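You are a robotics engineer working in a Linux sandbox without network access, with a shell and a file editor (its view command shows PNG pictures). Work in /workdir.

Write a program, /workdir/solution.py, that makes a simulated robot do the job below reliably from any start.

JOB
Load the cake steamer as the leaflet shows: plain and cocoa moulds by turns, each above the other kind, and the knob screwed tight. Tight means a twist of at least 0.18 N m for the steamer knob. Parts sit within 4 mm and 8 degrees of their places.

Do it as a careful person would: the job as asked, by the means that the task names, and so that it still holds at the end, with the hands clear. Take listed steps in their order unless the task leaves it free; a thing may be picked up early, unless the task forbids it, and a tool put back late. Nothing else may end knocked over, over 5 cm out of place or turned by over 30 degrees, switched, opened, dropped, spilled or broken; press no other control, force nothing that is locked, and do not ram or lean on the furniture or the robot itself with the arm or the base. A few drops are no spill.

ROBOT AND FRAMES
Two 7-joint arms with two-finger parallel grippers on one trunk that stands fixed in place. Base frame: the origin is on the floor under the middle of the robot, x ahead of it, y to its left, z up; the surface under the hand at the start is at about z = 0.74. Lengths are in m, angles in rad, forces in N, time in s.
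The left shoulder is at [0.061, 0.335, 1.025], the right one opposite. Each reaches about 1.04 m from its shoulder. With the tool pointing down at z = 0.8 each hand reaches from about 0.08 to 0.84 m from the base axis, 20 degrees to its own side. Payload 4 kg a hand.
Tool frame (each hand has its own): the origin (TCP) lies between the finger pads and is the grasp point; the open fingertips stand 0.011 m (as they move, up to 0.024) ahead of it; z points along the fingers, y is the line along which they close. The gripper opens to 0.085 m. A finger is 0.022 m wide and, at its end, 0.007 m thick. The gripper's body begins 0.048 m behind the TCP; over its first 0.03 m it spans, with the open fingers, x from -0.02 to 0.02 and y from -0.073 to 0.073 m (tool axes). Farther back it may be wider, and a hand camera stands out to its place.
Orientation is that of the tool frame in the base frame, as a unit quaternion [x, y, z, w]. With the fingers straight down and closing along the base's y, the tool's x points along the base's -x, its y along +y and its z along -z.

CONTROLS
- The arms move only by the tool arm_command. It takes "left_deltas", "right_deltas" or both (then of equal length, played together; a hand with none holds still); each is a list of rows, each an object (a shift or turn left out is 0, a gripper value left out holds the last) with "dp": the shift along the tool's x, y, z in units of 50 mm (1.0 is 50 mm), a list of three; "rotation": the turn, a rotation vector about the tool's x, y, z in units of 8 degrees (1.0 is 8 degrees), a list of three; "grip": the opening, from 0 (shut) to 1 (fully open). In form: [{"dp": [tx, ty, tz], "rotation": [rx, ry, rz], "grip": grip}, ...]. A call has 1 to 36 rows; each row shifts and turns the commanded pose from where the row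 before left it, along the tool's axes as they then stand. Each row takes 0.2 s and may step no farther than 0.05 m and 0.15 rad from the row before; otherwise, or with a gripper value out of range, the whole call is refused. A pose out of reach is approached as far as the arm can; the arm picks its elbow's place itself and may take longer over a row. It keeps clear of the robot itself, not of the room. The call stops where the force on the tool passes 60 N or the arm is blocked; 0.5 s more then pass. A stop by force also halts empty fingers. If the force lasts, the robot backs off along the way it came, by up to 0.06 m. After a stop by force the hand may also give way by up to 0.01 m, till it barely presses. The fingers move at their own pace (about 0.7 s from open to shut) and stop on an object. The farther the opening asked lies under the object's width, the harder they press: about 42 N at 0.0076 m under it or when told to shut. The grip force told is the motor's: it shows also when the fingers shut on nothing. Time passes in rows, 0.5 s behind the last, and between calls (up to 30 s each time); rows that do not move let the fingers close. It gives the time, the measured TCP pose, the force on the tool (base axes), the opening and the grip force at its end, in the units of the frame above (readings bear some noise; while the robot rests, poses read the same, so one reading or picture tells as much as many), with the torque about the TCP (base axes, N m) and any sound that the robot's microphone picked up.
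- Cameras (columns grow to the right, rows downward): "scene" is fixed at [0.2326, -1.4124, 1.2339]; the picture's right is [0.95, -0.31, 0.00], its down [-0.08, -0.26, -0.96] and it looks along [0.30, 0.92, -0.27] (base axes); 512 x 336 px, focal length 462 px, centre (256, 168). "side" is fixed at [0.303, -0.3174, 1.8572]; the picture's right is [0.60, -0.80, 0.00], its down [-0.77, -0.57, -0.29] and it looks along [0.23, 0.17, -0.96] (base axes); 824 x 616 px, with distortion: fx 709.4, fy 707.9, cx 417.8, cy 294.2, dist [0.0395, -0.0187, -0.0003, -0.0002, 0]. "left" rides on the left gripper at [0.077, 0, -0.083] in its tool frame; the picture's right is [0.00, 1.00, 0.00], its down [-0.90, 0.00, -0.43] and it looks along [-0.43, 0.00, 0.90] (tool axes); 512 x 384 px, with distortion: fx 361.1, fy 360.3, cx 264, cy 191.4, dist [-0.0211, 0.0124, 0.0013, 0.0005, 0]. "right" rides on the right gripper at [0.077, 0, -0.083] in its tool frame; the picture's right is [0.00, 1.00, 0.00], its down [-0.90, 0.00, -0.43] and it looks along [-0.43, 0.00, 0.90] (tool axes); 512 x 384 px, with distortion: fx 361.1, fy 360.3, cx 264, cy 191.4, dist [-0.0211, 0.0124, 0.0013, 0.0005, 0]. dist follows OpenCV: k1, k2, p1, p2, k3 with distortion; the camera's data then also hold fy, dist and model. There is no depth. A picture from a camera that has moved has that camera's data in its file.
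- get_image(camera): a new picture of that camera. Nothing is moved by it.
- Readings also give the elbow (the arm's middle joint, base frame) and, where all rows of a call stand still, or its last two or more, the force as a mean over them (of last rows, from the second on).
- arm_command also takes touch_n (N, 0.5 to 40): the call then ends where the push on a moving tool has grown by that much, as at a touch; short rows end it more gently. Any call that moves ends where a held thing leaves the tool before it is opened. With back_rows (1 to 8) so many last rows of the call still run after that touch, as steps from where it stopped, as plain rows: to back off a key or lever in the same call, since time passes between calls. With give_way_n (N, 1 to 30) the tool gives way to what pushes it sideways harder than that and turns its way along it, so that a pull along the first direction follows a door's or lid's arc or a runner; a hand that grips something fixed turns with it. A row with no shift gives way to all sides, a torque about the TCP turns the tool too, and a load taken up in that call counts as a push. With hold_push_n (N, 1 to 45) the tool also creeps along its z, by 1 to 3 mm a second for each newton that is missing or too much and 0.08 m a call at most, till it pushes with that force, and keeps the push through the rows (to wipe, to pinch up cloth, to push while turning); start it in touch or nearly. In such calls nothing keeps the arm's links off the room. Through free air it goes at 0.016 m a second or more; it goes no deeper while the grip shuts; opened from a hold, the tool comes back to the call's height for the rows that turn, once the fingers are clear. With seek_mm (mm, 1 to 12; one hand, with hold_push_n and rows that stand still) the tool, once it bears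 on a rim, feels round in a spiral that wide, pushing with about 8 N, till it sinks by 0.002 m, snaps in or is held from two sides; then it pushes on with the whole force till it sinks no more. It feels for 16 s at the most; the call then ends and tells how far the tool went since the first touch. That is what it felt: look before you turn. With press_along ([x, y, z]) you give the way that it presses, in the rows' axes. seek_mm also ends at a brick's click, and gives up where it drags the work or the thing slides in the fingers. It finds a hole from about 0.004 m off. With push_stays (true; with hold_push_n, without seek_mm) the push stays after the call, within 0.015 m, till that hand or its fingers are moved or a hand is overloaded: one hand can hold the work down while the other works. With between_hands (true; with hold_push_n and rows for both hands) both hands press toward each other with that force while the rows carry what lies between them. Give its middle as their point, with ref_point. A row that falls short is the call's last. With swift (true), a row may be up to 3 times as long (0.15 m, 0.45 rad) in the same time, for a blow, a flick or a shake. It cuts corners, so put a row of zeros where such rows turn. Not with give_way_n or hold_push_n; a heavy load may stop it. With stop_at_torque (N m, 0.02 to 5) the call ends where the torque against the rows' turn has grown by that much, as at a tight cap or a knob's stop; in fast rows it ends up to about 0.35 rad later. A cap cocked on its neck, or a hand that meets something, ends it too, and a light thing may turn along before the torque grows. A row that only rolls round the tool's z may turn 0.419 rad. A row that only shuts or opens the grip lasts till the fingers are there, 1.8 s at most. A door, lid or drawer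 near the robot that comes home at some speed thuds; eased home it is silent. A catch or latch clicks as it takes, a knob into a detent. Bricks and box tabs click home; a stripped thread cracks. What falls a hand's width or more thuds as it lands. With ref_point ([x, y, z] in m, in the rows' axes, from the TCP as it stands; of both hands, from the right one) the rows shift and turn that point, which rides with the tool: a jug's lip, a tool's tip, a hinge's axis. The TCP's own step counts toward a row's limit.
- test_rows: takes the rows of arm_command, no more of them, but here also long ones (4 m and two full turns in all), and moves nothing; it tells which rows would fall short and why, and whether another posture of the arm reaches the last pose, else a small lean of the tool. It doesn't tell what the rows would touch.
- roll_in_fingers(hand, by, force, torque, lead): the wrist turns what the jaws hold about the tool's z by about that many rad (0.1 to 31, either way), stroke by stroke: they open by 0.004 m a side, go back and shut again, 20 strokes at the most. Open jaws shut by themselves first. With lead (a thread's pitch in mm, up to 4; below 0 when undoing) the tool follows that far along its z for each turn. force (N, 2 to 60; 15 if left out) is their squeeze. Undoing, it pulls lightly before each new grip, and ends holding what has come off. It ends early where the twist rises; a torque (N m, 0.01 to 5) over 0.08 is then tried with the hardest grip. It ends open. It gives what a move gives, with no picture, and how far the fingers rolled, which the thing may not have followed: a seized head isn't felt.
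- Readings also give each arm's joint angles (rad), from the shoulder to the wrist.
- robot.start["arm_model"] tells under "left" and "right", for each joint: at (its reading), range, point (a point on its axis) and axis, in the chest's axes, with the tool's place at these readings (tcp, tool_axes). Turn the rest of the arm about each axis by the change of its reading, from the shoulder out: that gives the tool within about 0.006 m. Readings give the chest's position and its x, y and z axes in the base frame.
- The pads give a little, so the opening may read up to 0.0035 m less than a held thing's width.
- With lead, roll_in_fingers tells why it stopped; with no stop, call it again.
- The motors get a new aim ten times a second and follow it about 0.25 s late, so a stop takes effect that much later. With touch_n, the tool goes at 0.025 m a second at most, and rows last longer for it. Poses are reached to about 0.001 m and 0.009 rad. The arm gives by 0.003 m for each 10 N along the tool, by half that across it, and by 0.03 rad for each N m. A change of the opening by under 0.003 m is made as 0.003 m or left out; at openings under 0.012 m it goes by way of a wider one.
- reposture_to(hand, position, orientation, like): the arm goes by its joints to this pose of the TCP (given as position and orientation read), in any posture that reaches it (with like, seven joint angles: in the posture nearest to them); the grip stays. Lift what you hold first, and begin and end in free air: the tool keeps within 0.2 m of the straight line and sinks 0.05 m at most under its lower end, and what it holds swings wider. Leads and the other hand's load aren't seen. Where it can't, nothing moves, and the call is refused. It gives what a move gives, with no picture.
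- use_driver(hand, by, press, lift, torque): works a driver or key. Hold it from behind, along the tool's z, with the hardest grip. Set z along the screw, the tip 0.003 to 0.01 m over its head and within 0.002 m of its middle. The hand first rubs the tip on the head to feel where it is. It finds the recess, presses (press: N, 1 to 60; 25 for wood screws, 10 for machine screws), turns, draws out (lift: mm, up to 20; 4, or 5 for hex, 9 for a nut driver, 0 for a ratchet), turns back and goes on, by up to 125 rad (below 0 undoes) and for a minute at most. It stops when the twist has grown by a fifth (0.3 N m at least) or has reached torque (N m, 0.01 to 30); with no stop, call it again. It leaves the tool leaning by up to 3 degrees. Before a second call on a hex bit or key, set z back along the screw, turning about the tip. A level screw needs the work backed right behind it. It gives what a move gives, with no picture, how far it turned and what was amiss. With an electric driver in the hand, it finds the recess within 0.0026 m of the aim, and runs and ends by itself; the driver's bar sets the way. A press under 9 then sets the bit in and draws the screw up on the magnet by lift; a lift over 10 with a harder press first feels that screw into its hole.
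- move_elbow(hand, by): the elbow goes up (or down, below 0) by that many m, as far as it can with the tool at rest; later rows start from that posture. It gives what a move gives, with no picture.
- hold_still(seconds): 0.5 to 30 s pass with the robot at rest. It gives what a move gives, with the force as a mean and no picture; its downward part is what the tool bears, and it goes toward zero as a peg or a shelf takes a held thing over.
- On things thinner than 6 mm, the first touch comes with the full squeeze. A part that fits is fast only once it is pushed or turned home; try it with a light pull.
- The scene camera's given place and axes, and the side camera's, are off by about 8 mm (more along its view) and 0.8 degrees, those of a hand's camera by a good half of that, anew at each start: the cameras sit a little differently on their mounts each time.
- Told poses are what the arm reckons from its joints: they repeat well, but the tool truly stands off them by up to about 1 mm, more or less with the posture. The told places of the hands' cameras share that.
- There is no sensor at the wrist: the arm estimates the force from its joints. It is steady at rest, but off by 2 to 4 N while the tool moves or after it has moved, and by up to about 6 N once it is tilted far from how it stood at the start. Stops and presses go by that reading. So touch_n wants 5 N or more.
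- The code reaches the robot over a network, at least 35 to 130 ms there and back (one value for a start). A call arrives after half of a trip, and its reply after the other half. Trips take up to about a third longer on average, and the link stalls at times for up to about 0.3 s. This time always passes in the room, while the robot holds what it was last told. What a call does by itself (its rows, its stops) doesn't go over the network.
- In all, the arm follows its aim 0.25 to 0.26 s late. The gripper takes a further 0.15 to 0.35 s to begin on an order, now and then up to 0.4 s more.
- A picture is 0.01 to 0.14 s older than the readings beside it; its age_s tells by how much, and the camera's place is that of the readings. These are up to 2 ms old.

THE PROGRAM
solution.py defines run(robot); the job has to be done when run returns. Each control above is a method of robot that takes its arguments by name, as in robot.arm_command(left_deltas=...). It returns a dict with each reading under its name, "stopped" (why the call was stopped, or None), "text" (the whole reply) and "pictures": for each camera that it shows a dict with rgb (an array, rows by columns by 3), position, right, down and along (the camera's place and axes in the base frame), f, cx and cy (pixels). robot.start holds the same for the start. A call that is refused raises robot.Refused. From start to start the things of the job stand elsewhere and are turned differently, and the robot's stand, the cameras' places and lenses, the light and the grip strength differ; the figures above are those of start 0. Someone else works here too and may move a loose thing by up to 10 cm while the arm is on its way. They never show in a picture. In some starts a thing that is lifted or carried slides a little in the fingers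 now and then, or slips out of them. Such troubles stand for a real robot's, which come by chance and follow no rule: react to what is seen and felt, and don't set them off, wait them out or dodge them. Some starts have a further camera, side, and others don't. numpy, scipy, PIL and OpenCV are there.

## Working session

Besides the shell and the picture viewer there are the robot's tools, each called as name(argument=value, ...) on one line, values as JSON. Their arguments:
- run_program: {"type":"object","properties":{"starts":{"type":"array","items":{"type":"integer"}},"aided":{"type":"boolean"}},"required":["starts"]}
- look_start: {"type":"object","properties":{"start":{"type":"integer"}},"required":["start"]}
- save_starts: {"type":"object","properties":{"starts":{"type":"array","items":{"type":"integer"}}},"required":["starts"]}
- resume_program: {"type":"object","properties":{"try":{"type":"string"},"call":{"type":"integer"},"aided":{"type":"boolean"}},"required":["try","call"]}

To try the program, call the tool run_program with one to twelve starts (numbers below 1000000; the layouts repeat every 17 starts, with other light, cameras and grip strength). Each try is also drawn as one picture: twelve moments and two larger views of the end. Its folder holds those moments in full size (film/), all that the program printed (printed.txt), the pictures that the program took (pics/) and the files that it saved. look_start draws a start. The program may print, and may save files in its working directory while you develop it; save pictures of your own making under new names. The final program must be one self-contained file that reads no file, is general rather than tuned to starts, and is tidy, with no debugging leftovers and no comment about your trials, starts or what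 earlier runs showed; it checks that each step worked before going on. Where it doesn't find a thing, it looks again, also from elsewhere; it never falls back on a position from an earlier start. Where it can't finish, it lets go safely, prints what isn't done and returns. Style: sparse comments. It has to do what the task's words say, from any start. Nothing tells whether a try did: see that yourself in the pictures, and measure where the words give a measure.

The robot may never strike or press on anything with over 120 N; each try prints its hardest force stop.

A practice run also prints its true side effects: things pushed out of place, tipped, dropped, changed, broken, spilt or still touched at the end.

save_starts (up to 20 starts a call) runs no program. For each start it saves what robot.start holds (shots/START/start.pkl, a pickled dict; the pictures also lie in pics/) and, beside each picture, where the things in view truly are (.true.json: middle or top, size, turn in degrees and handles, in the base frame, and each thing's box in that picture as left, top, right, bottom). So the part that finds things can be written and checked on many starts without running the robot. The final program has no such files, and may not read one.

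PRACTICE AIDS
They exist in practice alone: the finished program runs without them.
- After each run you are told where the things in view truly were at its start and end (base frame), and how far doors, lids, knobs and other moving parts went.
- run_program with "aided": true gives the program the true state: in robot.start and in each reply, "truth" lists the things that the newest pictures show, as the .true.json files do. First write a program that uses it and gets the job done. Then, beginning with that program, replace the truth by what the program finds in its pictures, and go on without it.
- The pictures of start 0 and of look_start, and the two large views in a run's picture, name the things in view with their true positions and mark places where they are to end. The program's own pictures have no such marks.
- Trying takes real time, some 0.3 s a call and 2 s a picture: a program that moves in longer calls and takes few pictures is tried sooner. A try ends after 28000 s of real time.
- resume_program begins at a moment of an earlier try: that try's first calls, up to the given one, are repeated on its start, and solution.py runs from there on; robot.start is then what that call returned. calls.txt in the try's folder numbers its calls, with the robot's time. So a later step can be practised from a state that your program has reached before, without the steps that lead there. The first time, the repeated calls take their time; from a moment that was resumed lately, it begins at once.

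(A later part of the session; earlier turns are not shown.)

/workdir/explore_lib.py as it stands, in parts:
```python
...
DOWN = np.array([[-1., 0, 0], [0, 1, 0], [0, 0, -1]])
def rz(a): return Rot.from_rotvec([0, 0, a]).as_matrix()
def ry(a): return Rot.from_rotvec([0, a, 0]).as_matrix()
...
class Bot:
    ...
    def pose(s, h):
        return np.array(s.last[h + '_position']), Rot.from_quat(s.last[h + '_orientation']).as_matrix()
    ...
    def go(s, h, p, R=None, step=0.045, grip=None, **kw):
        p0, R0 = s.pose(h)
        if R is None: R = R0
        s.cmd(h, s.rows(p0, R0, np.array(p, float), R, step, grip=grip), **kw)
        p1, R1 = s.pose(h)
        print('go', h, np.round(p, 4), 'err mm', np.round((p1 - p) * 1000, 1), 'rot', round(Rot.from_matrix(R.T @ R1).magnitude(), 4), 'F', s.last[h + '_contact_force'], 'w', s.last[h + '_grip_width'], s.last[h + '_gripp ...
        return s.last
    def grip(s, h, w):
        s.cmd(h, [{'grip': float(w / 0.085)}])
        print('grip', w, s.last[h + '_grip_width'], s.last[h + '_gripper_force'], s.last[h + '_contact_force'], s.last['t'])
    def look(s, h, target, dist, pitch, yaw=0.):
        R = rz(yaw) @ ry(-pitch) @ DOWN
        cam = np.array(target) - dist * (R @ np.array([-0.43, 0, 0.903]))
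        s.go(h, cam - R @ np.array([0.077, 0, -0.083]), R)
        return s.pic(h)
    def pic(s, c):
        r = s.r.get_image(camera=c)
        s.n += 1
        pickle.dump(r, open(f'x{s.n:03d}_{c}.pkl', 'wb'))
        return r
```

View /workdir/runs/002_start0/film.png

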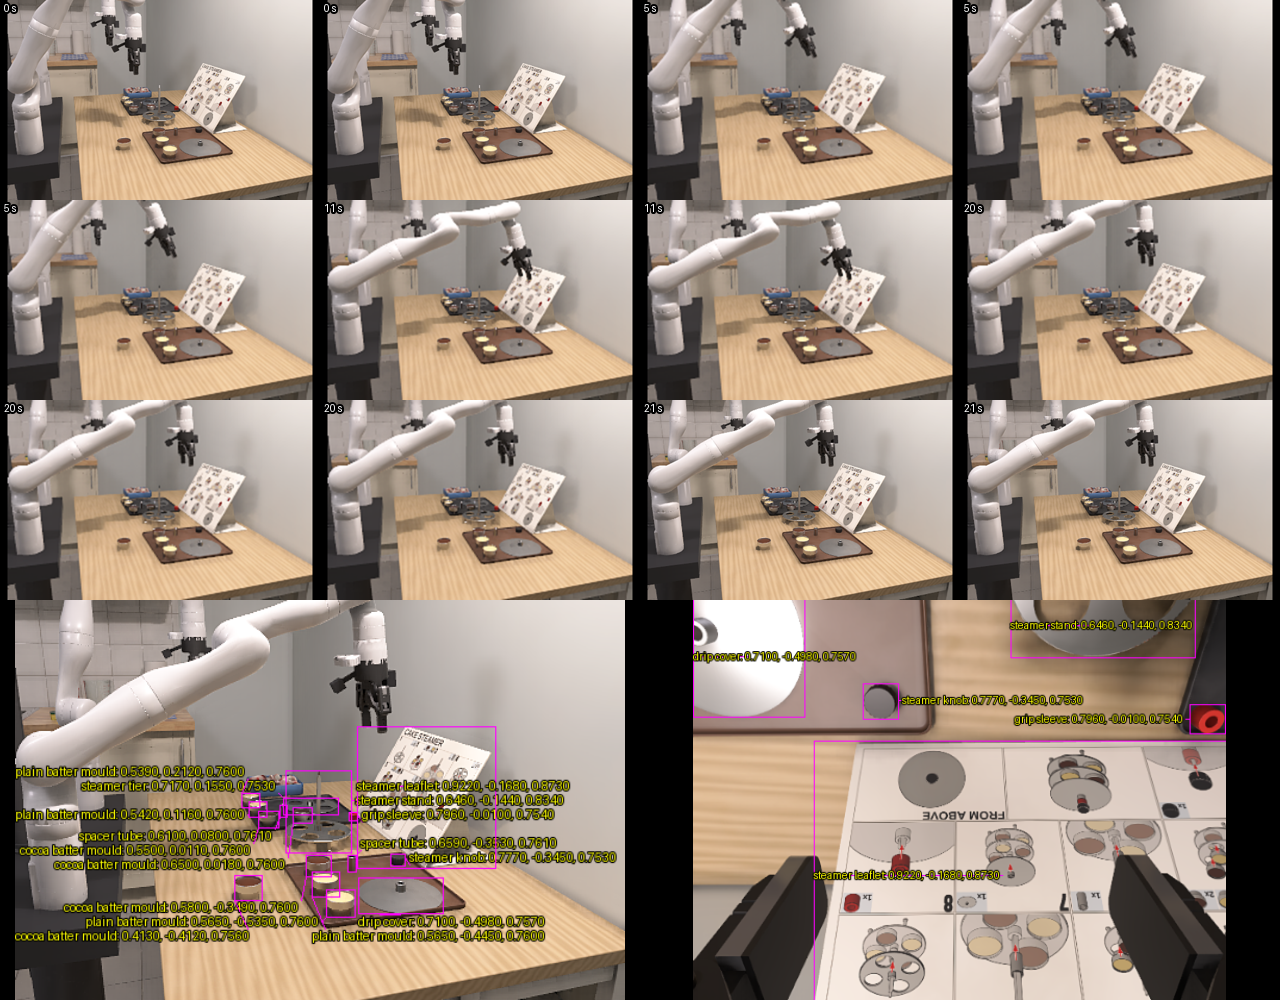

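```bash
cd /workdir; python3 -c "
import cv2,numpy as np,glob
fs=sorted(glob.glob('runs/002_start0/pics/0[0-9][0-9]_right.png'))[1:]
ims=[cv2.resize(cv2.rotate(cv2.imread(f),cv2.ROTATE_180),None,fx=1.9,fy=1.9,interpolation=cv2.INTER_CUBIC) for f in fs]
cv2.imwrite('v/a.jpg',np.vstack([np.hstack([ims[0],ims[4]]),np.hstack([ims[6],ims[9]])]))
"
```

```text
(no output)
```

View /workdir/v/a.jpg

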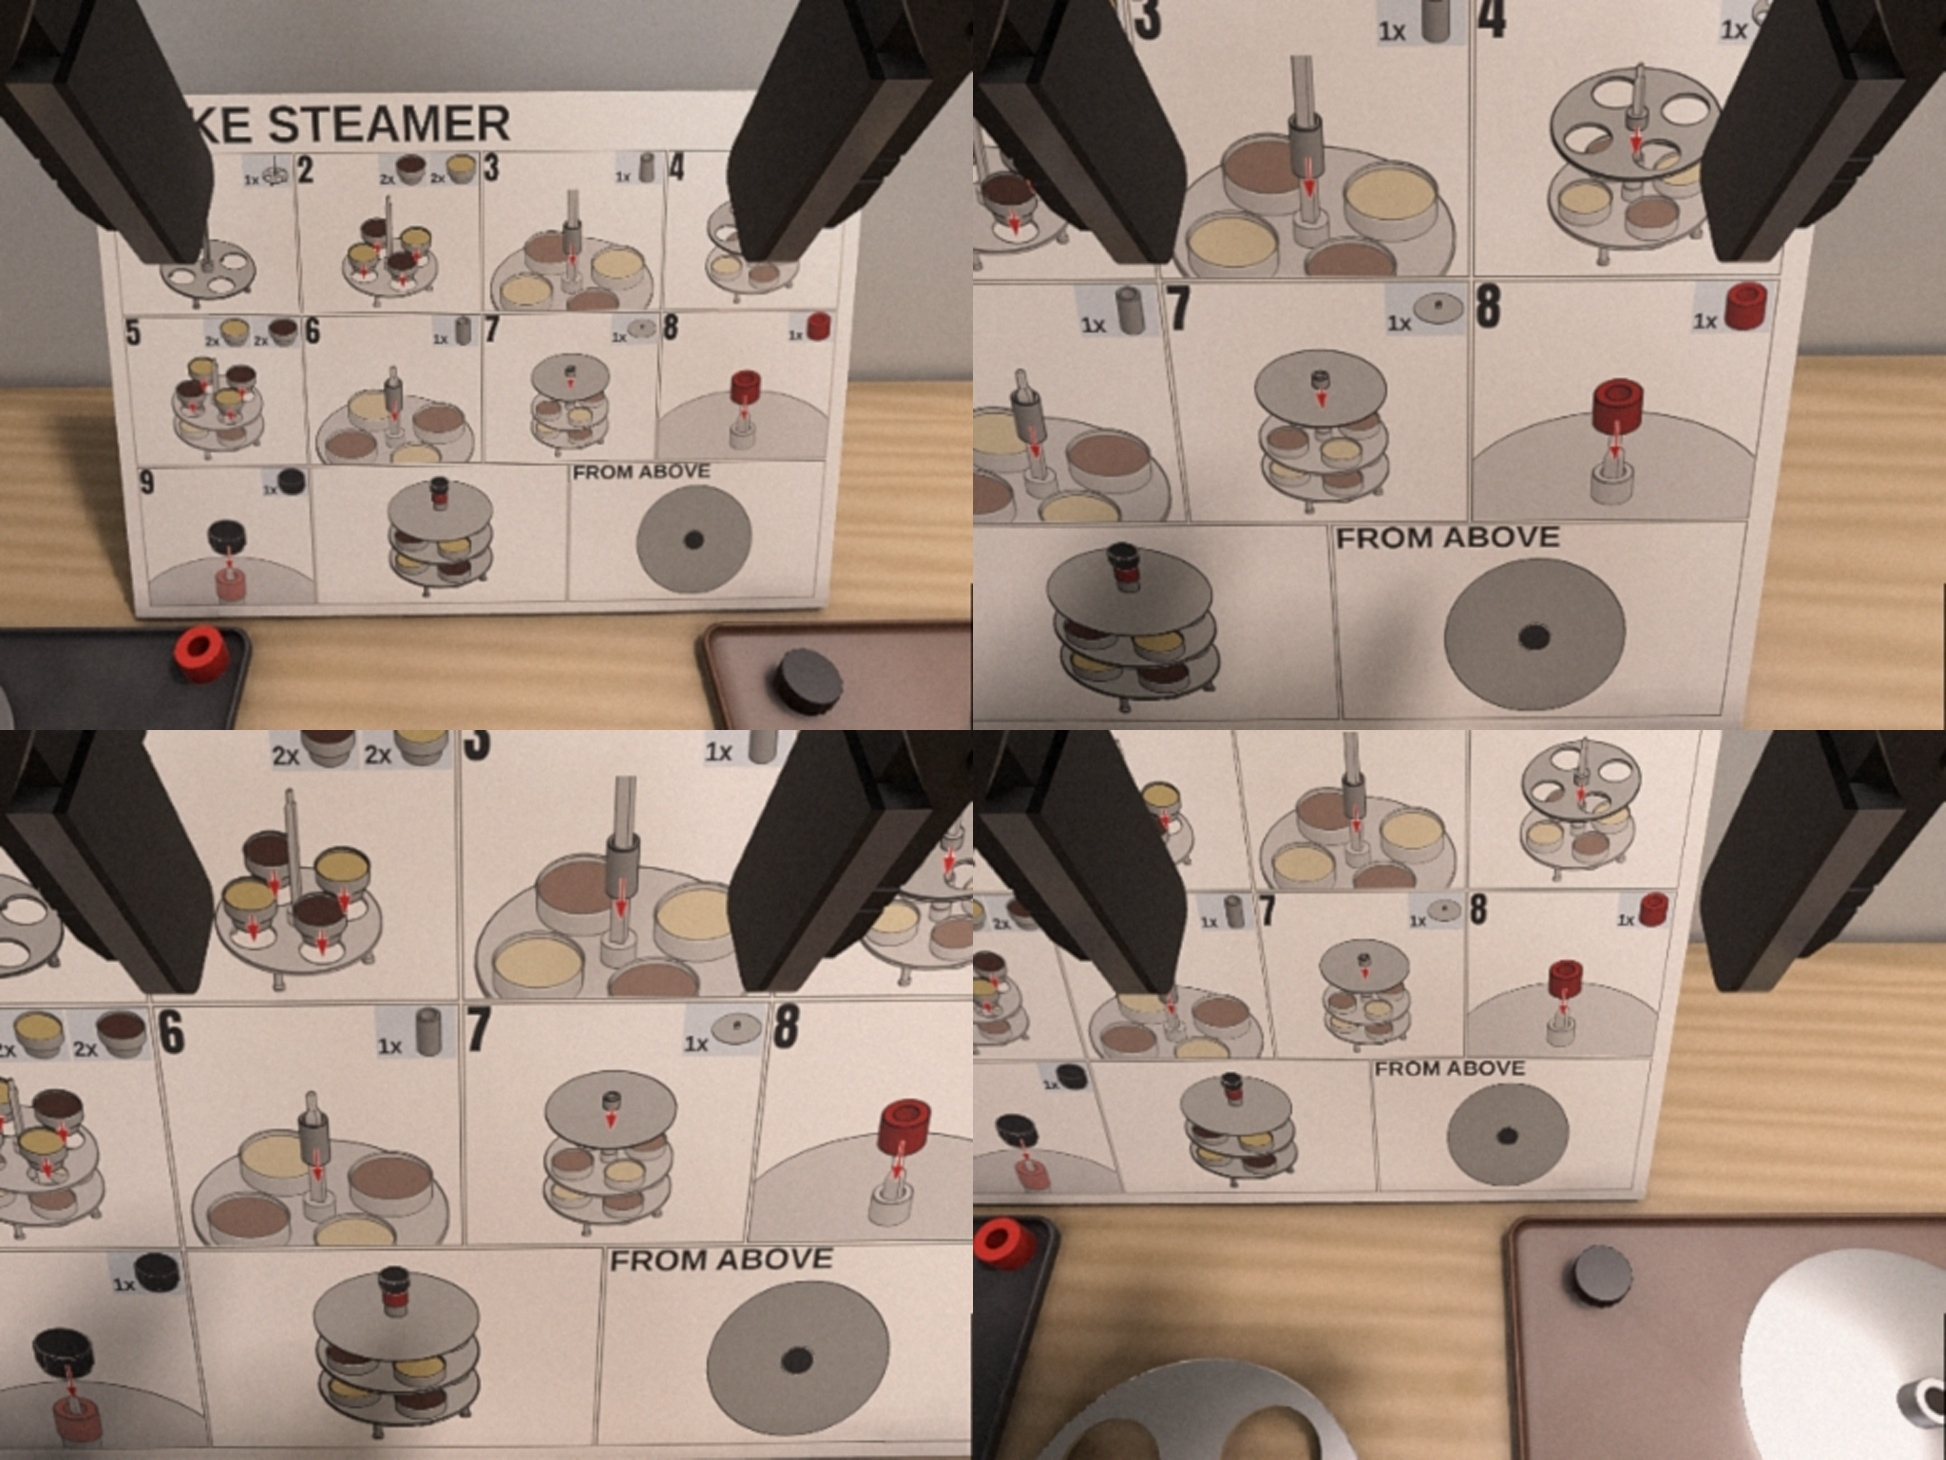

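```bash
cd /workdir; cat explore_lib.py > solution.py; cat >> solution.py <<'EOF'

def run(robot):
    b = Bot(robot)
    D = np.radians
    S = np.array([0.646, -0.144])
    b.go('left', [0.45, 0.25, 1.05], DOWN)
    b.go('right', [0.5, -0.2, 1.05], DOWN)
    b.look('right', [*S, 0.80], 0.36, D(0), D(10))
    b.look('right', [*S, 0.915], 0.15, D(5), D(10))
    b.look('right', [*S, 0.915], 0.15, D(35), D(10))
    b.look('right', [*S, 0.915], 0.15, D(55), D(20))
    b.look('right', [*S, 0.83], 0.27, D(50), D(20))
    b.look('right', [*S, 0.77], 0.22, D(35), D(20))
    b.go('right', [0.45, -0.25, 0.95], DOWN)
    b.look('right', [0.58, -0.349, 0.76], 0.19, D(38), D(-10))
    b.look('right', [0.659, -0.353, 0.77], 0.16, D(0), D(0))
    b.look('right', [0.659, -0.353, 0.77], 0.16, D(25), D(0))
    b.look('right', [0.777, -0.345, 0.76], 0.15, D(25), D(0))
    b.look('right', [0.71, -0.498, 0.76], 0.16, D(30), D(-10))
    b.look('right', [0.71, -0.498, 0.76], 0.16, D(0), D(-10))
    b.look('right', [0.71, -0.498, 0.76], 0.28, D(0), D(-10))
    b.go('right', [0.45, -0.35, 1.0], DOWN)
    b.look('left', [0.717, 0.155, 0.755], 0.28, D(0), D(-10))
    b.look('left', [0.717, 0.155, 0.755], 0.16, D(0), D(-10))
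    b.look('left', [0.717, 0.155, 0.755], 0.16, D(30), D(-10))
    b.look('left', [0.796, -0.01, 0.76], 0.16, D(28), D(-25))
    b.look('left', [0.55, 0.011, 0.77], 0.17, D(0), D(-25))
EOF
```

```text
(no output)
```

run_program(starts=[0], aided=true)

```text
start 0: the program ran to its end; ended at 40 s after 40 calls; force stops 0; side effects: none; picture: runs/003_start0/film.png
truly, at the start (base frame, m): steamer stand middle [0.646, -0.144, 0.834], turned 4.0 degrees; steamer tier middle [0.717, 0.155, 0.753], turned -90.0 degrees; drip cover middle [0.71, -0.498, 0.757], turned 79.0 degrees; spacer tube middle [0.61, 0.08, 0.761], turned 85.0 degrees; spacer tube middle [0.659, -0.353, 0.761], turned 180.0 degrees; grip sleeve middle [0.796, -0.01, 0.754], turned 80.0 degrees; plain batter mould middle [0.542, 0.116, 0.76], turned -164.0 degrees; cocoa batter mould middle [0.55, 0.011, 0.76], turned 135.0 degrees; cocoa batter mould middle [0.65, 0.018, 0.76], turned -90.0 degrees; plain batter mould middle [0.539, 0.212, 0.76], turned -11.0 degrees; cocoa batter mould middle [0.58, -0.349, 0.76], turned 161.0 degrees; plain batter mould middle [0.565, -0.535, 0.76], turned -90.0 degrees; plain batter mould middle [0.565, -0.445, 0.76], turned -90.0 degrees; cocoa batter mould middle [0.413, -0.412, 0.756], turned -82.0 degrees; steamer knob middle [0.777, -0.345, 0.753], turned -90.0 degrees; brown baking tray middle [0.665, -0.44, 0.746], turned -90.0 degrees
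truly, at the end (base frame, m): steamer stand middle [0.646, -0.144, 0.834], turned 4.0 degrees; steamer tier middle [0.717, 0.155, 0.753], turned -90.0 degrees; drip cover middle [0.71, -0.498, 0.757], turned 79.0 degrees; spacer tube middle [0.61, 0.08, 0.761], turned 85.0 degrees; spacer tube middle [0.659, -0.353, 0.761], turned 180.0 degrees; grip sleeve middle [0.796, -0.01, 0.754], turned 80.0 degrees; plain batter mould middle [0.542, 0.116, 0.76], turned -164.0 degrees; cocoa batter mould middle [0.55, 0.011, 0.76], turned 135.0 degrees; cocoa batter mould middle [0.65, 0.018, 0.76], turned -90.0 degrees; plain batter mould middle [0.539, 0.212, 0.76], turned -11.0 degrees; cocoa batter mould middle [0.608, -0.362, 0.76], turned 161.0 degrees; plain batter mould middle [0.565, -0.535, 0.76], turned -90.0 degrees; plain batter mould middle [0.565, -0.445, 0.76], turned -90.0 degrees; cocoa batter mould middle [0.413, -0.412, 0.756], turned -82.0 degrees; steamer knob middle [0.777, -0.345, 0.753], turned -90.0 degrees; black baking tray middle [0.665, 0.11, 0.746], turned -90.0 degrees
go left [0.45 0.25 1.05] err mm [0.  0.8 0.4] rot 0.0035 F [-0.3, 1.0, -0.5] w 0.0851 0.0 t 1.5
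go right [ 0.5  -0.2   1.05] err mm [-0.3 -0.6 -0.4] rot 0.004 F [1.2, -0.8, -0.7] w 0.0851 0.0 t 2.3
go right [ 0.5694 -0.1575  1.0421] err mm [ 0.4 -0.3  0.6] rot 0.0047 F [1.1, -1.7, 0.5] w 0.0851 0.0 t 3.5
go right [ 0.6538 -0.1426  0.9683] err mm [-0.2  0.2 -0.6] rot 0.0038 F [0.0, -1.8, 0.6] w 0.0851 0.1 t 4.9
go right [ 0.6265 -0.1474  0.9651] err mm [0.3 0.2 0.8] rot 0.0071 F [1.4, 0.1, -1.6] w 0.0851 0.1 t 6.5
go right [ 0.6124 -0.1562  0.9553] err mm [-0.2 -0.2  0.1] rot 0.0058 F [0.3, 0.2, 0.5] w 0.0851 0.0 t 8.8
go right [ 0.5066 -0.1947  0.9034] err mm [-0.5 -0.4 -0. ] rot 0.005 F [1.0, 0.7, -0.4] w 0.0851 0.0 t 10.1
go right [ 0.5701 -0.1716  0.8546] err mm [ 1.9 -0.6  0.6] rot 0.0046 F [-1.7, 0.0, -1.8] w 0.0851 0.0 t 11.4
go right [ 0.45 -0.25  0.95] err mm [-1.   0.2 -0.1] rot 0.0049 F [0.9, -0.8, -0.3] w 0.0851 0.0 t 14.8
go right [ 0.5227 -0.3389  0.8269] err mm [ 0.5  0.5 -0.7] rot 0.0049 F [0.0, 0.3, -0.8] w 0.0851 0.0 t 18.0
go right [ 0.6672 -0.353   0.8315] err mm [-0.2  0.6 -0.6] rot 0.0057 F [0.1, -1.4, -0.9] w 0.0851 0.1 t 21.1
go right [ 0.6404 -0.353   0.8292] err mm [-0.2 -0.3 -0.2] rot 0.0065 F [0.4, -0.1, 0.2] w 0.0851 0.0 t 22.6
go right [ 0.7662 -0.345   0.8128] err mm [ 0.6  0.7 -0.2] rot 0.0051 F [0.8, -2.1, 1.0] w 0.0851 0.1 t 23.8
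go right [ 0.6867 -0.4939  0.8173] err mm [-0.8  0.5  0.2] rot 0.0053 F [1.2, -0.2, -0.6] w 0.0851 0.1 t 25.3
go right [ 0.7181 -0.4994  0.8215] err mm [-0.1 -0.6 -0.5] rot 0.0073 F [0.4, -2.3, 0.4] w 0.0851 0.0 t 27.1
go right [ 0.6673 -0.4905  0.9298] err mm [-0.1  0.2  0.4] rot 0.0066 F [1.6, -0.8, -2.0] w 0.0851 0.0 t 28.3
go right [ 0.45 -0.35  1.  ] err mm [-0.9 -0.8 -0.7] rot 0.0075 F [2.0, -2.0, 0.7] w 0.0851 0.1 t 30.3
go left [0.6743 0.1625 0.9248] err mm [-0.5 -1.  -1.1] rot 0.0073 F [0.0, 1.3, 1.6] w 0.0851 0.0 t 32.3
go left [0.7251 0.1536 0.8165] err mm [0.9 1.1 1.5] rot 0.0066 F [0.5, 1.7, 0.1] w 0.0851 0.1 t 34.3
go left [0.6937 0.1591 0.8123] err mm [ 0.6  0.2 -1.1] rot 0.0069 F [2.3, 0.7, 0.5] w 0.0851 0.1 t 36.8
go left [ 0.7764 -0.0009  0.8181] err mm [-0.7  0.2 -0.9] rot 0.0062 F [0.0, 1.8, -0.7] w 0.0851 0.2 t 38.5
go left [0.5535 0.0094 0.8405] err mm [-0.  -0.8  1.3] rot 0.017 F [-0.6, 3.1, 1.2] w 0.0851 0.0 t 40.1
```

```bash
cd /workdir; cat > mont.py <<'EOF'
import cv2,numpy as np,sys
def mont(ims,out,cols=3,scale=1.25,rot=True,labels=None):
    a=[]
    for k,i in enumerate(ims):
        lab=None
        if isinstance(i,str): lab=i.split('/')[-1]; i=cv2.imread(i)
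        if labels: lab=labels[k]
        if rot: i=cv2.rotate(i,cv2.ROTATE_180)
        i=cv2.resize(i,None,fx=scale,fy=scale,interpolation=cv2.INTER_CUBIC)
        if lab: cv2.putText(i,str(lab),(3,14),0,0.5,(0,255,0),1)
        a.append(i)
    H=max(i.shape[0] for i in a);W=max(i.shape[1] for i in a)
    a=[cv2.copyMakeBorder(i,0,H-i.shape[0],0,W-i.shape[1],0) for i in a]
    while len(a)%cols:a.append(np.zeros_like(a[0]))
    cv2.imwrite(out,np.vstack([np.hstack(a[i:i+cols]) for i in range(0,len(a),cols)]))
if __name__=='__main__':
    mont(sys.argv[4:],sys.argv[1],int(sys.argv[2]),float(sys.argv[3]))
EOF
fs=($(ls runs/003_start0/pics/*.png | grep -v 000_)); python3 mont.py v/a.jpg 3 1.25 ${fs[@]:0:9};  python3 mont.py v/b.jpg 3 1.25 ${fs[@]:9:9}
```

```text
(no output)
```

View /workdir/v/a.jpg

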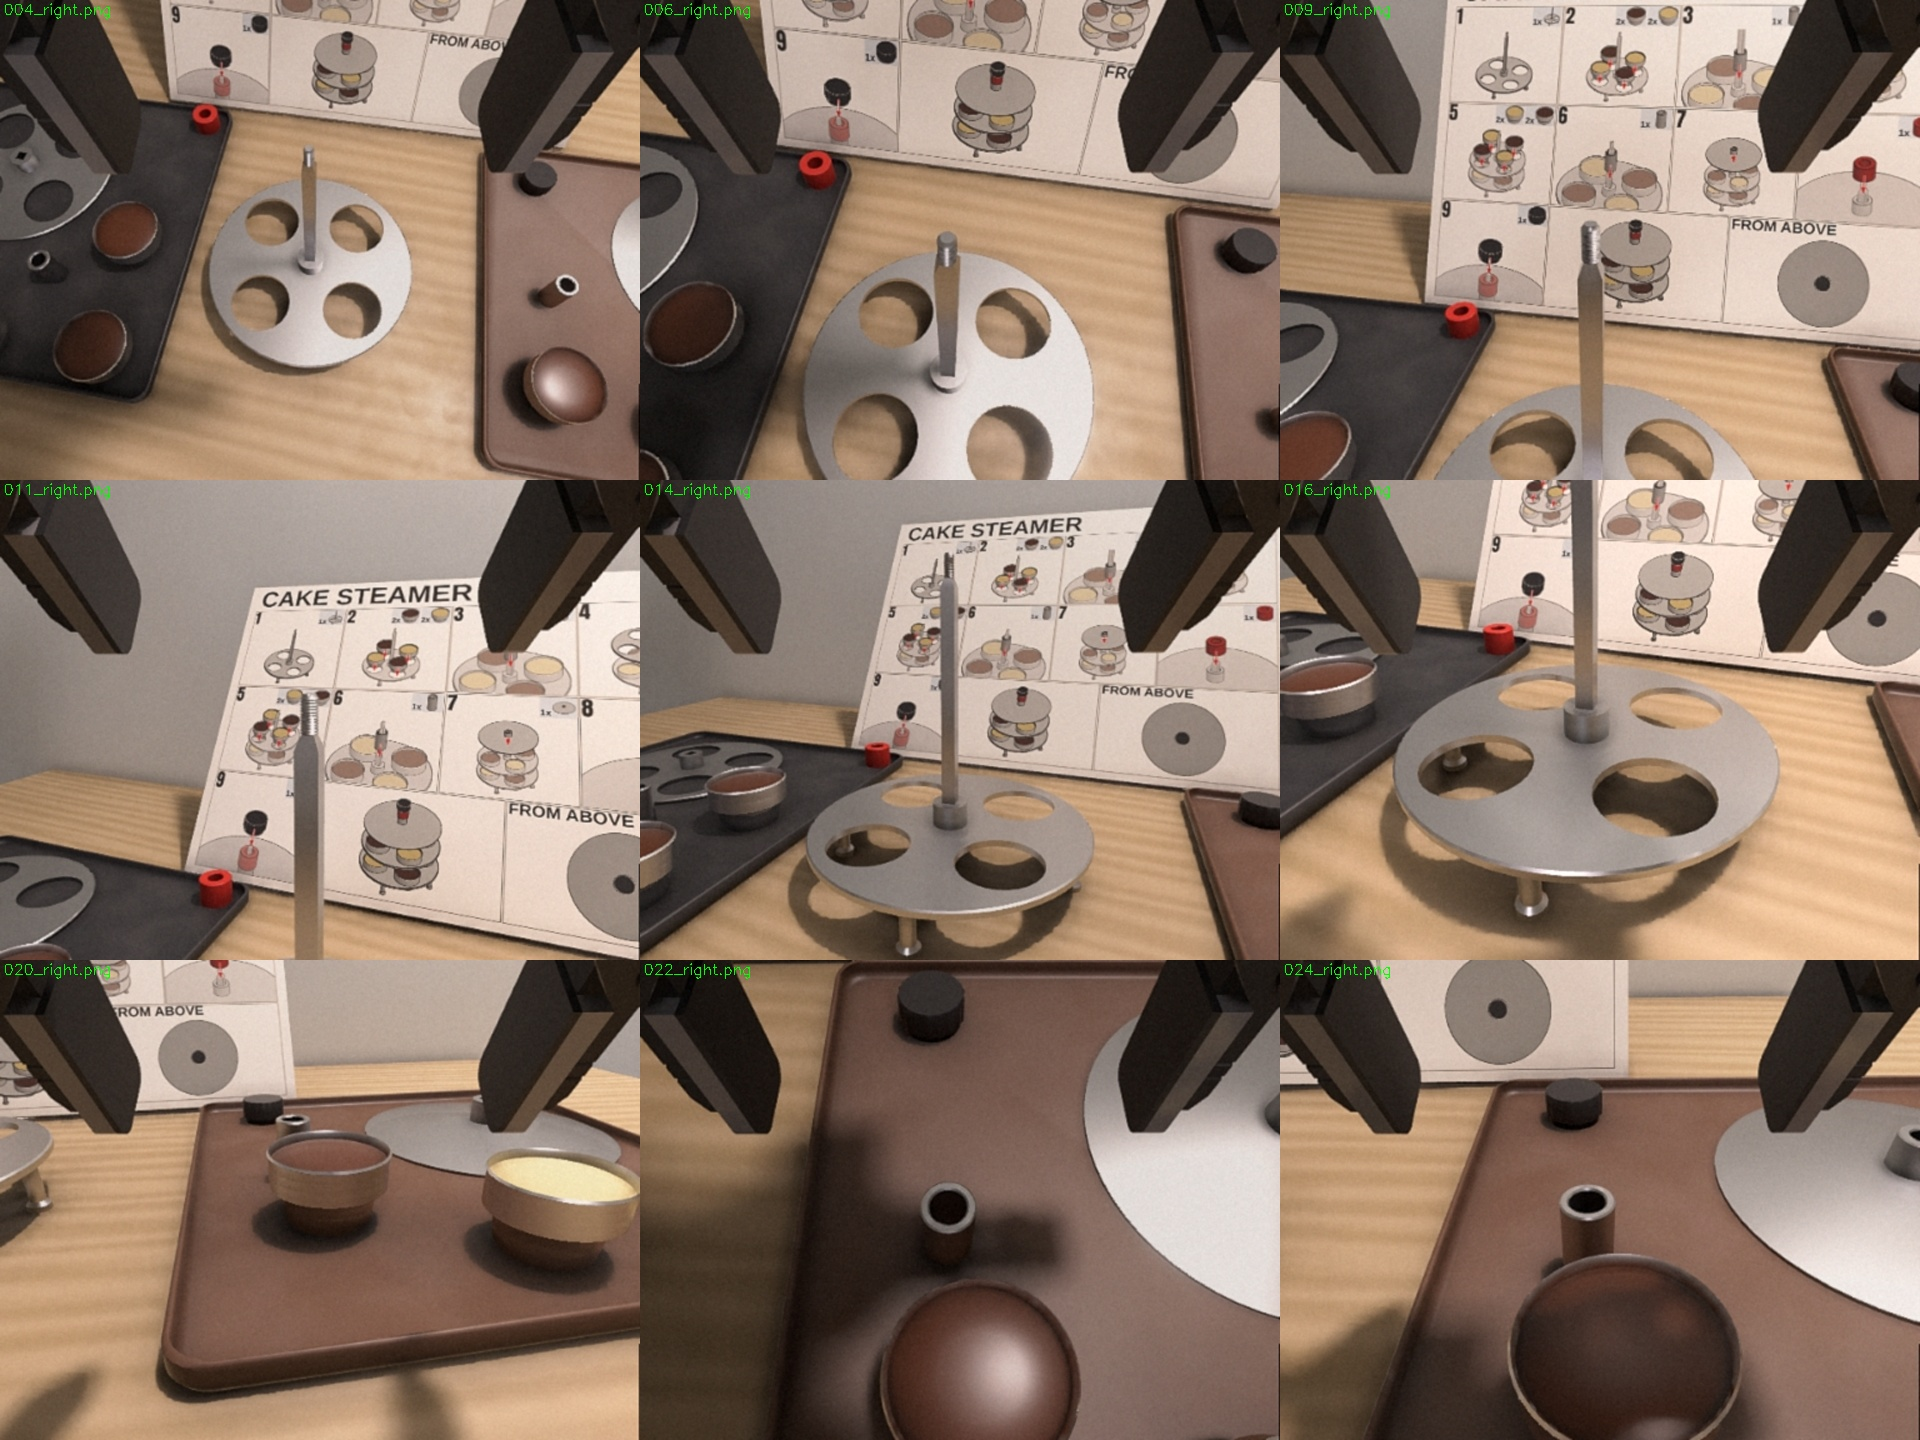

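View /workdir/v/b.jpg

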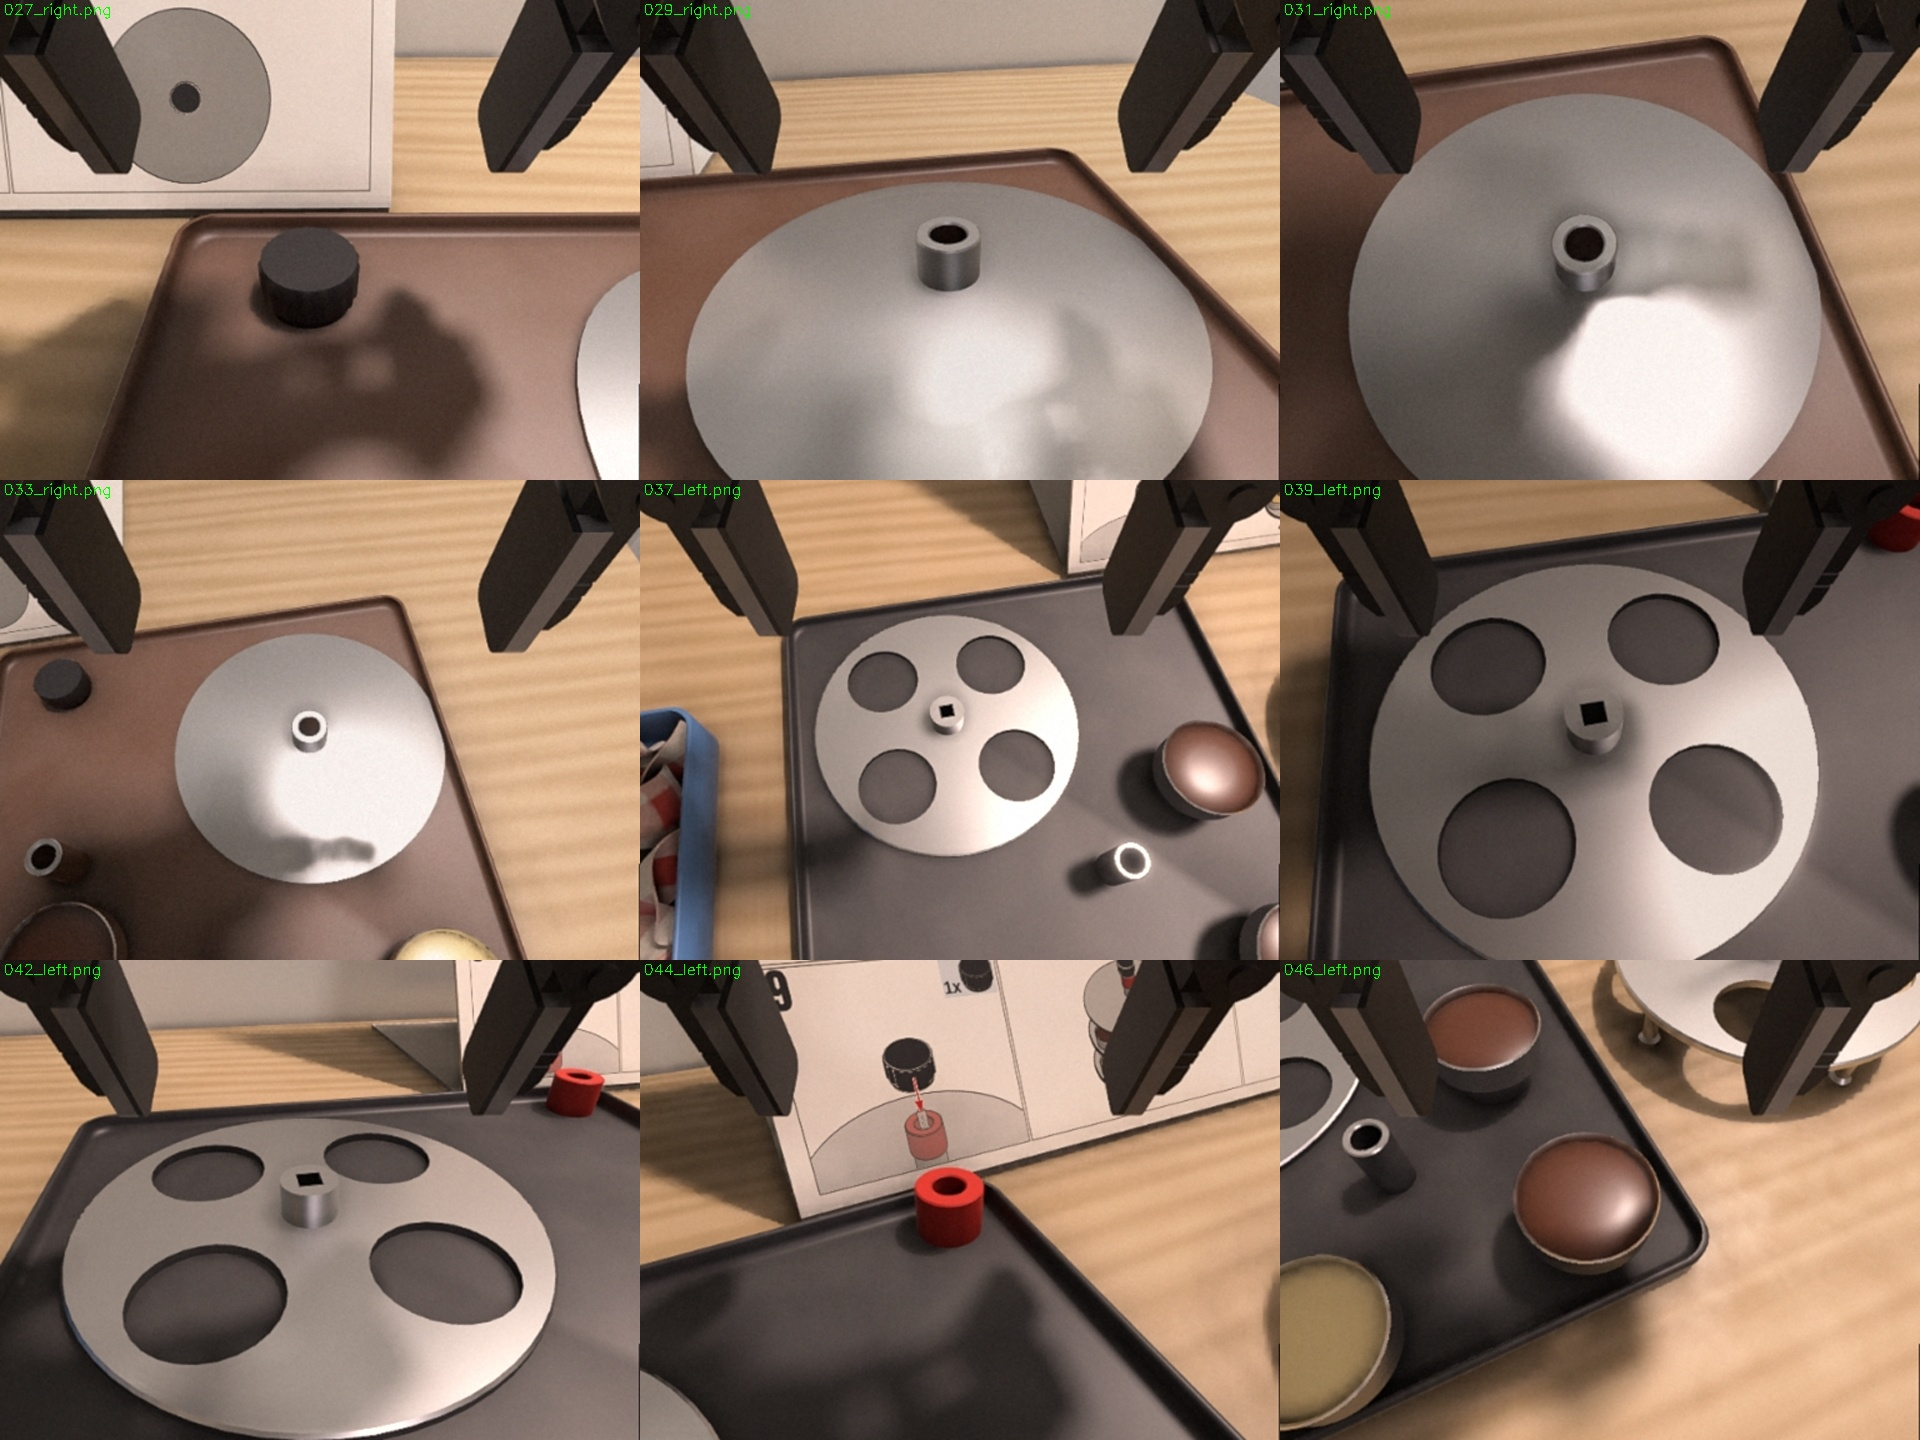

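```bash
cd /workdir; cat explore_lib.py > solution.py; cat >> solution.py <<'EOF'

def run(robot):
    b = Bot(robot)
    D = np.radians
    b.go('right', [0.48, -0.2, 0.98], DOWN)
    b.go('left', [0.42, 0.25, 1.05], DOWN)
    b.go('left', [0.42, 0.25, 1.05], rz(D(45)) @ DOWN)
    b.go('left', [0.42, 0.25, 1.05], rz(D(-10)) @ ry(D(-40)) @ DOWN)
    print(b.last['text'])
    T = [0.62, 0.0, 1.08]
    b.go('right', [0.62, -0.05, 1.03], DOWN)
    T = np.array([0.62, -0.05, 1.09])
    b.look('left', T, 0.34, D(62), D(-40))
    print(b.last['text'])
    for h in (-40, -85, -130, -175, -220):
        b.go('right', [0.62, -0.05, 1.03], rz(D(h)) @ DOWN)
        b.pic('left')
        if h in (-40, -130):
            for w in (0.054, 0.02, 0.0):
                b.grip('right', w); b.pic('left')
            b.grip('right', 0.085)
    print(b.last['text'])
    rows = b.rows(*b.pose('right'), np.array([0.9, 0.0, 0.9]), rz(D(-220)) @ DOWN)
    r = robot.test_rows(right_deltas=rows); print(r)
    r = robot.test_rows(right_deltas=[{'rotation': [0, 0, -40]}]); print(r)
    r = robot.test_rows(right_deltas=[{'dp': [0, 0, 1]}]); print(r)
EOF
```

```text
(no output)
```

run_program(starts=[0])

```text
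start 0: the program ran to its end; ended at 31 s after 34 calls; force stops 0; side effects: none; picture: runs/004_start0/film.png
truly, at the start (base frame, m): steamer stand middle [0.646, -0.144, 0.834], turned 4.0 degrees; steamer tier middle [0.717, 0.155, 0.753], turned -90.0 degrees; drip cover middle [0.71, -0.498, 0.757], turned 79.0 degrees; spacer tube middle [0.61, 0.08, 0.761], turned 85.0 degrees; spacer tube middle [0.659, -0.353, 0.761], turned 180.0 degrees; grip sleeve middle [0.796, -0.01, 0.754], turned 80.0 degrees; plain batter mould middle [0.542, 0.116, 0.76], turned -164.0 degrees; cocoa batter mould middle [0.55, 0.011, 0.76], turned 135.0 degrees; cocoa batter mould middle [0.65, 0.018, 0.76], turned -90.0 degrees; plain batter mould middle [0.539, 0.212, 0.76], turned -11.0 degrees; cocoa batter mould middle [0.58, -0.349, 0.76], turned 161.0 degrees; plain batter mould middle [0.565, -0.535, 0.76], turned -90.0 degrees; plain batter mould middle [0.565, -0.445, 0.76], turned -90.0 degrees; cocoa batter mould middle [0.413, -0.412, 0.756], turned -82.0 degrees; steamer knob middle [0.777, -0.345, 0.753], turned -90.0 degrees; brown baking tray middle [0.665, -0.44, 0.746], turned -90.0 degrees
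truly, at the end (base frame, m): steamer stand middle [0.646, -0.144, 0.834], turned 4.0 degrees; steamer tier middle [0.717, 0.155, 0.753], turned -90.0 degrees; drip cover middle [0.71, -0.498, 0.757], turned 79.0 degrees; spacer tube middle [0.61, 0.08, 0.761], turned 85.0 degrees; spacer tube middle [0.659, -0.353, 0.761], turned 180.0 degrees; grip sleeve middle [0.796, -0.01, 0.754], turned 80.0 degrees; plain batter mould middle [0.542, 0.116, 0.76], turned -164.0 degrees; cocoa batter mould middle [0.55, 0.011, 0.76], turned 135.0 degrees; cocoa batter mould middle [0.65, 0.018, 0.76], turned -90.0 degrees; plain batter mould middle [0.539, 0.212, 0.76], turned -11.0 degrees; cocoa batter mould middle [0.58, -0.349, 0.76], turned 161.0 degrees; plain batter mould middle [0.565, -0.535, 0.76], turned -90.0 degrees; plain batter mould middle [0.565, -0.445, 0.76], turned -90.0 degrees; cocoa batter mould middle [0.413, -0.412, 0.756], turned -82.0 degrees; steamer knob middle [0.777, -0.345, 0.753], turned -90.0 degrees; black baking tray middle [0.665, 0.11, 0.746], turned -90.0 degrees
, -0.6, -1.4] w 0.0851 0.1 t 11.5
grip 0.054 0.0542 0.0 [0.4, -0.8, -1.2] 12.9
grip 0.02 0.0203 0.0 [0.3, -1.0, -1.2] 14.4
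grip 0.0 0.0 31.3 [0.5, -0.8, -1.3] 15.8
grip 0.085 0.0847 0.0 [0.4, -0.6, -1.2] 17.7
go right [ 0.62 -0.05  1.03] err mm [0.2 0.6 0. ] rot 0.0079 F [0.9, -1.2, -0.3] w 0.0847 0.1 t 19.4
go right [ 0.62 -0.05  1.03] err mm [-0.9  0.1 -0.4] rot 0.001 F [0.5, -1.1, 0.3] w 0.0847 0.1 t 21.3
grip 0.054 0.0539 0.1 [0.7, -1.2, 0.2] 22.7
grip 0.02 0.0199 0.0 [0.4, -1.2, 0.1] 24.2
grip 0.0 0.0 33.6 [0.6, -1.2, 0.3] 25.6
grip 0.085 0.0851 0.0 [0.8, -1.2, 0.2] 27.4
go right [ 0.62 -0.05  1.03] err mm [0.1 0.  0.3] rot 0.0073 F [0.5, -3.2, -0.6] w 0.0851 0.1 t 29.3
go right [ 0.62 -0.05  1.03] err mm [ 0.4 -0.3  0.4] rot 0.0035 F [0.5, -0.7, -0.5] w 0.0851 0.1 t 31.2
t: 31.2
left_position: [0.4433, 0.0977, 1.1334]
left_orientation: [0.294, 0.806, -0.177, 0.482]
left_contact_force: [0.0, 2.5, -2.3]
left_torque: [-0.3, -0.36, -0.58]
left_grip_width: 0.0851
left_gripper_force: 0.1
left_joint angles: [1.265, -0.332, 0.702, 2.323, 0.389, 0.01, 2.99]
left_elbow: [0.026, 0.459, 1.4239]
right_position: [0.6204, -0.0503, 1.0304]
right_orientation: [0.94, -0.341, 0.001, 0.001]
right_contact_force: [0.5, -0.7, -0.5]
right_torque: [-0.03, -0.02, -0.25]
right_grip_width: 0.0851
right_gripper_force: 0.1
right_joint angles: [0.443, 0.845, -0.07, 0.614, 0.056, 1.684, -1.178]
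right_elbow: [0.3459, -0.2001, 1.3039]
right joints allow a turn about the tool's z of: [1.92, -4.363]
chest position: [-0.0001, -0.0001, 1.0248]
chest axes: [[1.0, 0.0, 0.0], [0.0, 1.0, 0.0], [0.0, 0.0, 1.0]]
{'stopped': None, 'text': 'right hand would fall short: row 2, 3, 4, 5, 6, 7 (row 2: joint 4 at its end (1 is at the shoulder); short by 0.034 m and 0.0 rad; no clear posture reaches the last pose from here)', 'right hand would fall short': 'row 2, 3, 4, 5, 6, 7 (row 2: joint 4 at its end (1 is at the shoulder); short by 0.034 m and 0.0 rad; no clear posture reaches the last pose from here)', 'pictures': {}}
{'stopped': None, 'text': 'right hand would fall short: row 1 (row 1: joint 6, 7 at its end (1 is at the shoulder); short by 0.001 m and 0.96 rad; another posture of the arm reaches the last pose)', 'right hand would fall short': 'row 1 (row 1: joint 6, 7 at its end (1 is at the shoulder); short by 0.001 m and 0.96 rad; another posture of the arm reaches the last pose)', 'pictures': {}}
{'stopped': None, 'text': 'every row is in reach', 'every row is in reach': '', 'pictures': {}}
```

```bash
cd /workdir; grep -E "^go|allow|joint ang" runs/004_start0/printed.txt | head -24 | cut -c1-150; fs=($(ls runs/004_start0/pics/*.png | grep -v 000_)); python3 mont.py v/a.jpg 3 1.2 ${fs[0]} ${fs[1]} ${fs[2]} ${fs[3]} ${fs[5]} ${fs[6]} ${fs[8]} ${fs[10]} ${fs[11]}
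```

```text
go right [ 0.48 -0.2   0.98] err mm [-0.4 -0.2  0. ] rot 0.0049 F [0.4, 0.4, -1.0] w 0.0851 0.1 t 1.0
go left [0.42 0.25 1.05] err mm [-0.6  0.4  0.5] rot 0.006 F [-0.5, 1.4, 1.2] w 0.0851 0.1 t 2.4
go left [0.42 0.25 1.05] err mm [ 0.8 -0.2 -0.7] rot 0.0031 F [-0.8, 2.4, 0.3] w 0.0851 0.0 t 4.1
go left [0.42 0.25 1.05] err mm [-0.2 -0.5  0.7] rot 0.003 F [0.7, 0.2, 0.3] w 0.0851 0.2 t 6.5
left_joint angles: [0.195, -0.264, -0.052, 2.307, 0.096, 0.401, 2.991]
right_joint angles: [-0.243, 0.496, -0.819, 1.597, 0.379, 1.215, 2.494]
left joints allow a turn about the tool's z of: [1.222, -6.283]
go right [ 0.62 -0.05  1.03] err mm [ 0.4  0.3 -0.9] rot 0.0072 F [0.1, -1.2, 0.3] w 0.0851 0.1 t 8.2
go left [0.4436 0.098  1.1341] err mm [ 0.1  0.2 -0.7] rot 0.0057 F [0.3, 1.6, -1.3] w 0.0851 0.1 t 9.7
left_joint angles: [1.269, -0.333, 0.707, 2.321, 0.391, 0.012, 2.991]
right_joint angles: [0.284, 0.906, -0.681, 0.607, 0.529, 1.724, 2.478]
left joints allow a turn about the tool's z of: [1.222, -6.283]
go right [ 0.62 -0.05  1.03] err mm [-0.4 -0.6 -0.2] rot 0.0057 F [-0.7, -0.6, -1.4] w 0.0851 0.1 t 11.5
go right [ 0.62 -0.05  1.03] err mm [0.2 0.6 0. ] rot 0.0079 F [0.9, -1.2, -0.3] w 0.0847 0.1 t 19.4
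go right [ 0.62 -0.05  1.03] err mm [-0.9  0.1 -0.4] rot 0.001 F [0.5, -1.1, 0.3] w 0.0847 0.1 t 21.3
go right [ 0.62 -0.05  1.03] err mm [0.1 0.  0.3] rot 0.0073 F [0.5, -3.2, -0.6] w 0.0851 0.1 t 29.3
go right [ 0.62 -0.05  1.03] err mm [ 0.4 -0.3  0.4] rot 0.0035 F [0.5, -0.7, -0.5] w 0.0851 0.1 t 31.2
left_joint angles: [1.265, -0.332, 0.702, 2.323, 0.389, 0.01, 2.99]
right_joint angles: [0.443, 0.845, -0.07, 0.614, 0.056, 1.684, -1.178]
right joints allow a turn about the tool's z of: [1.92, -4.363]
```

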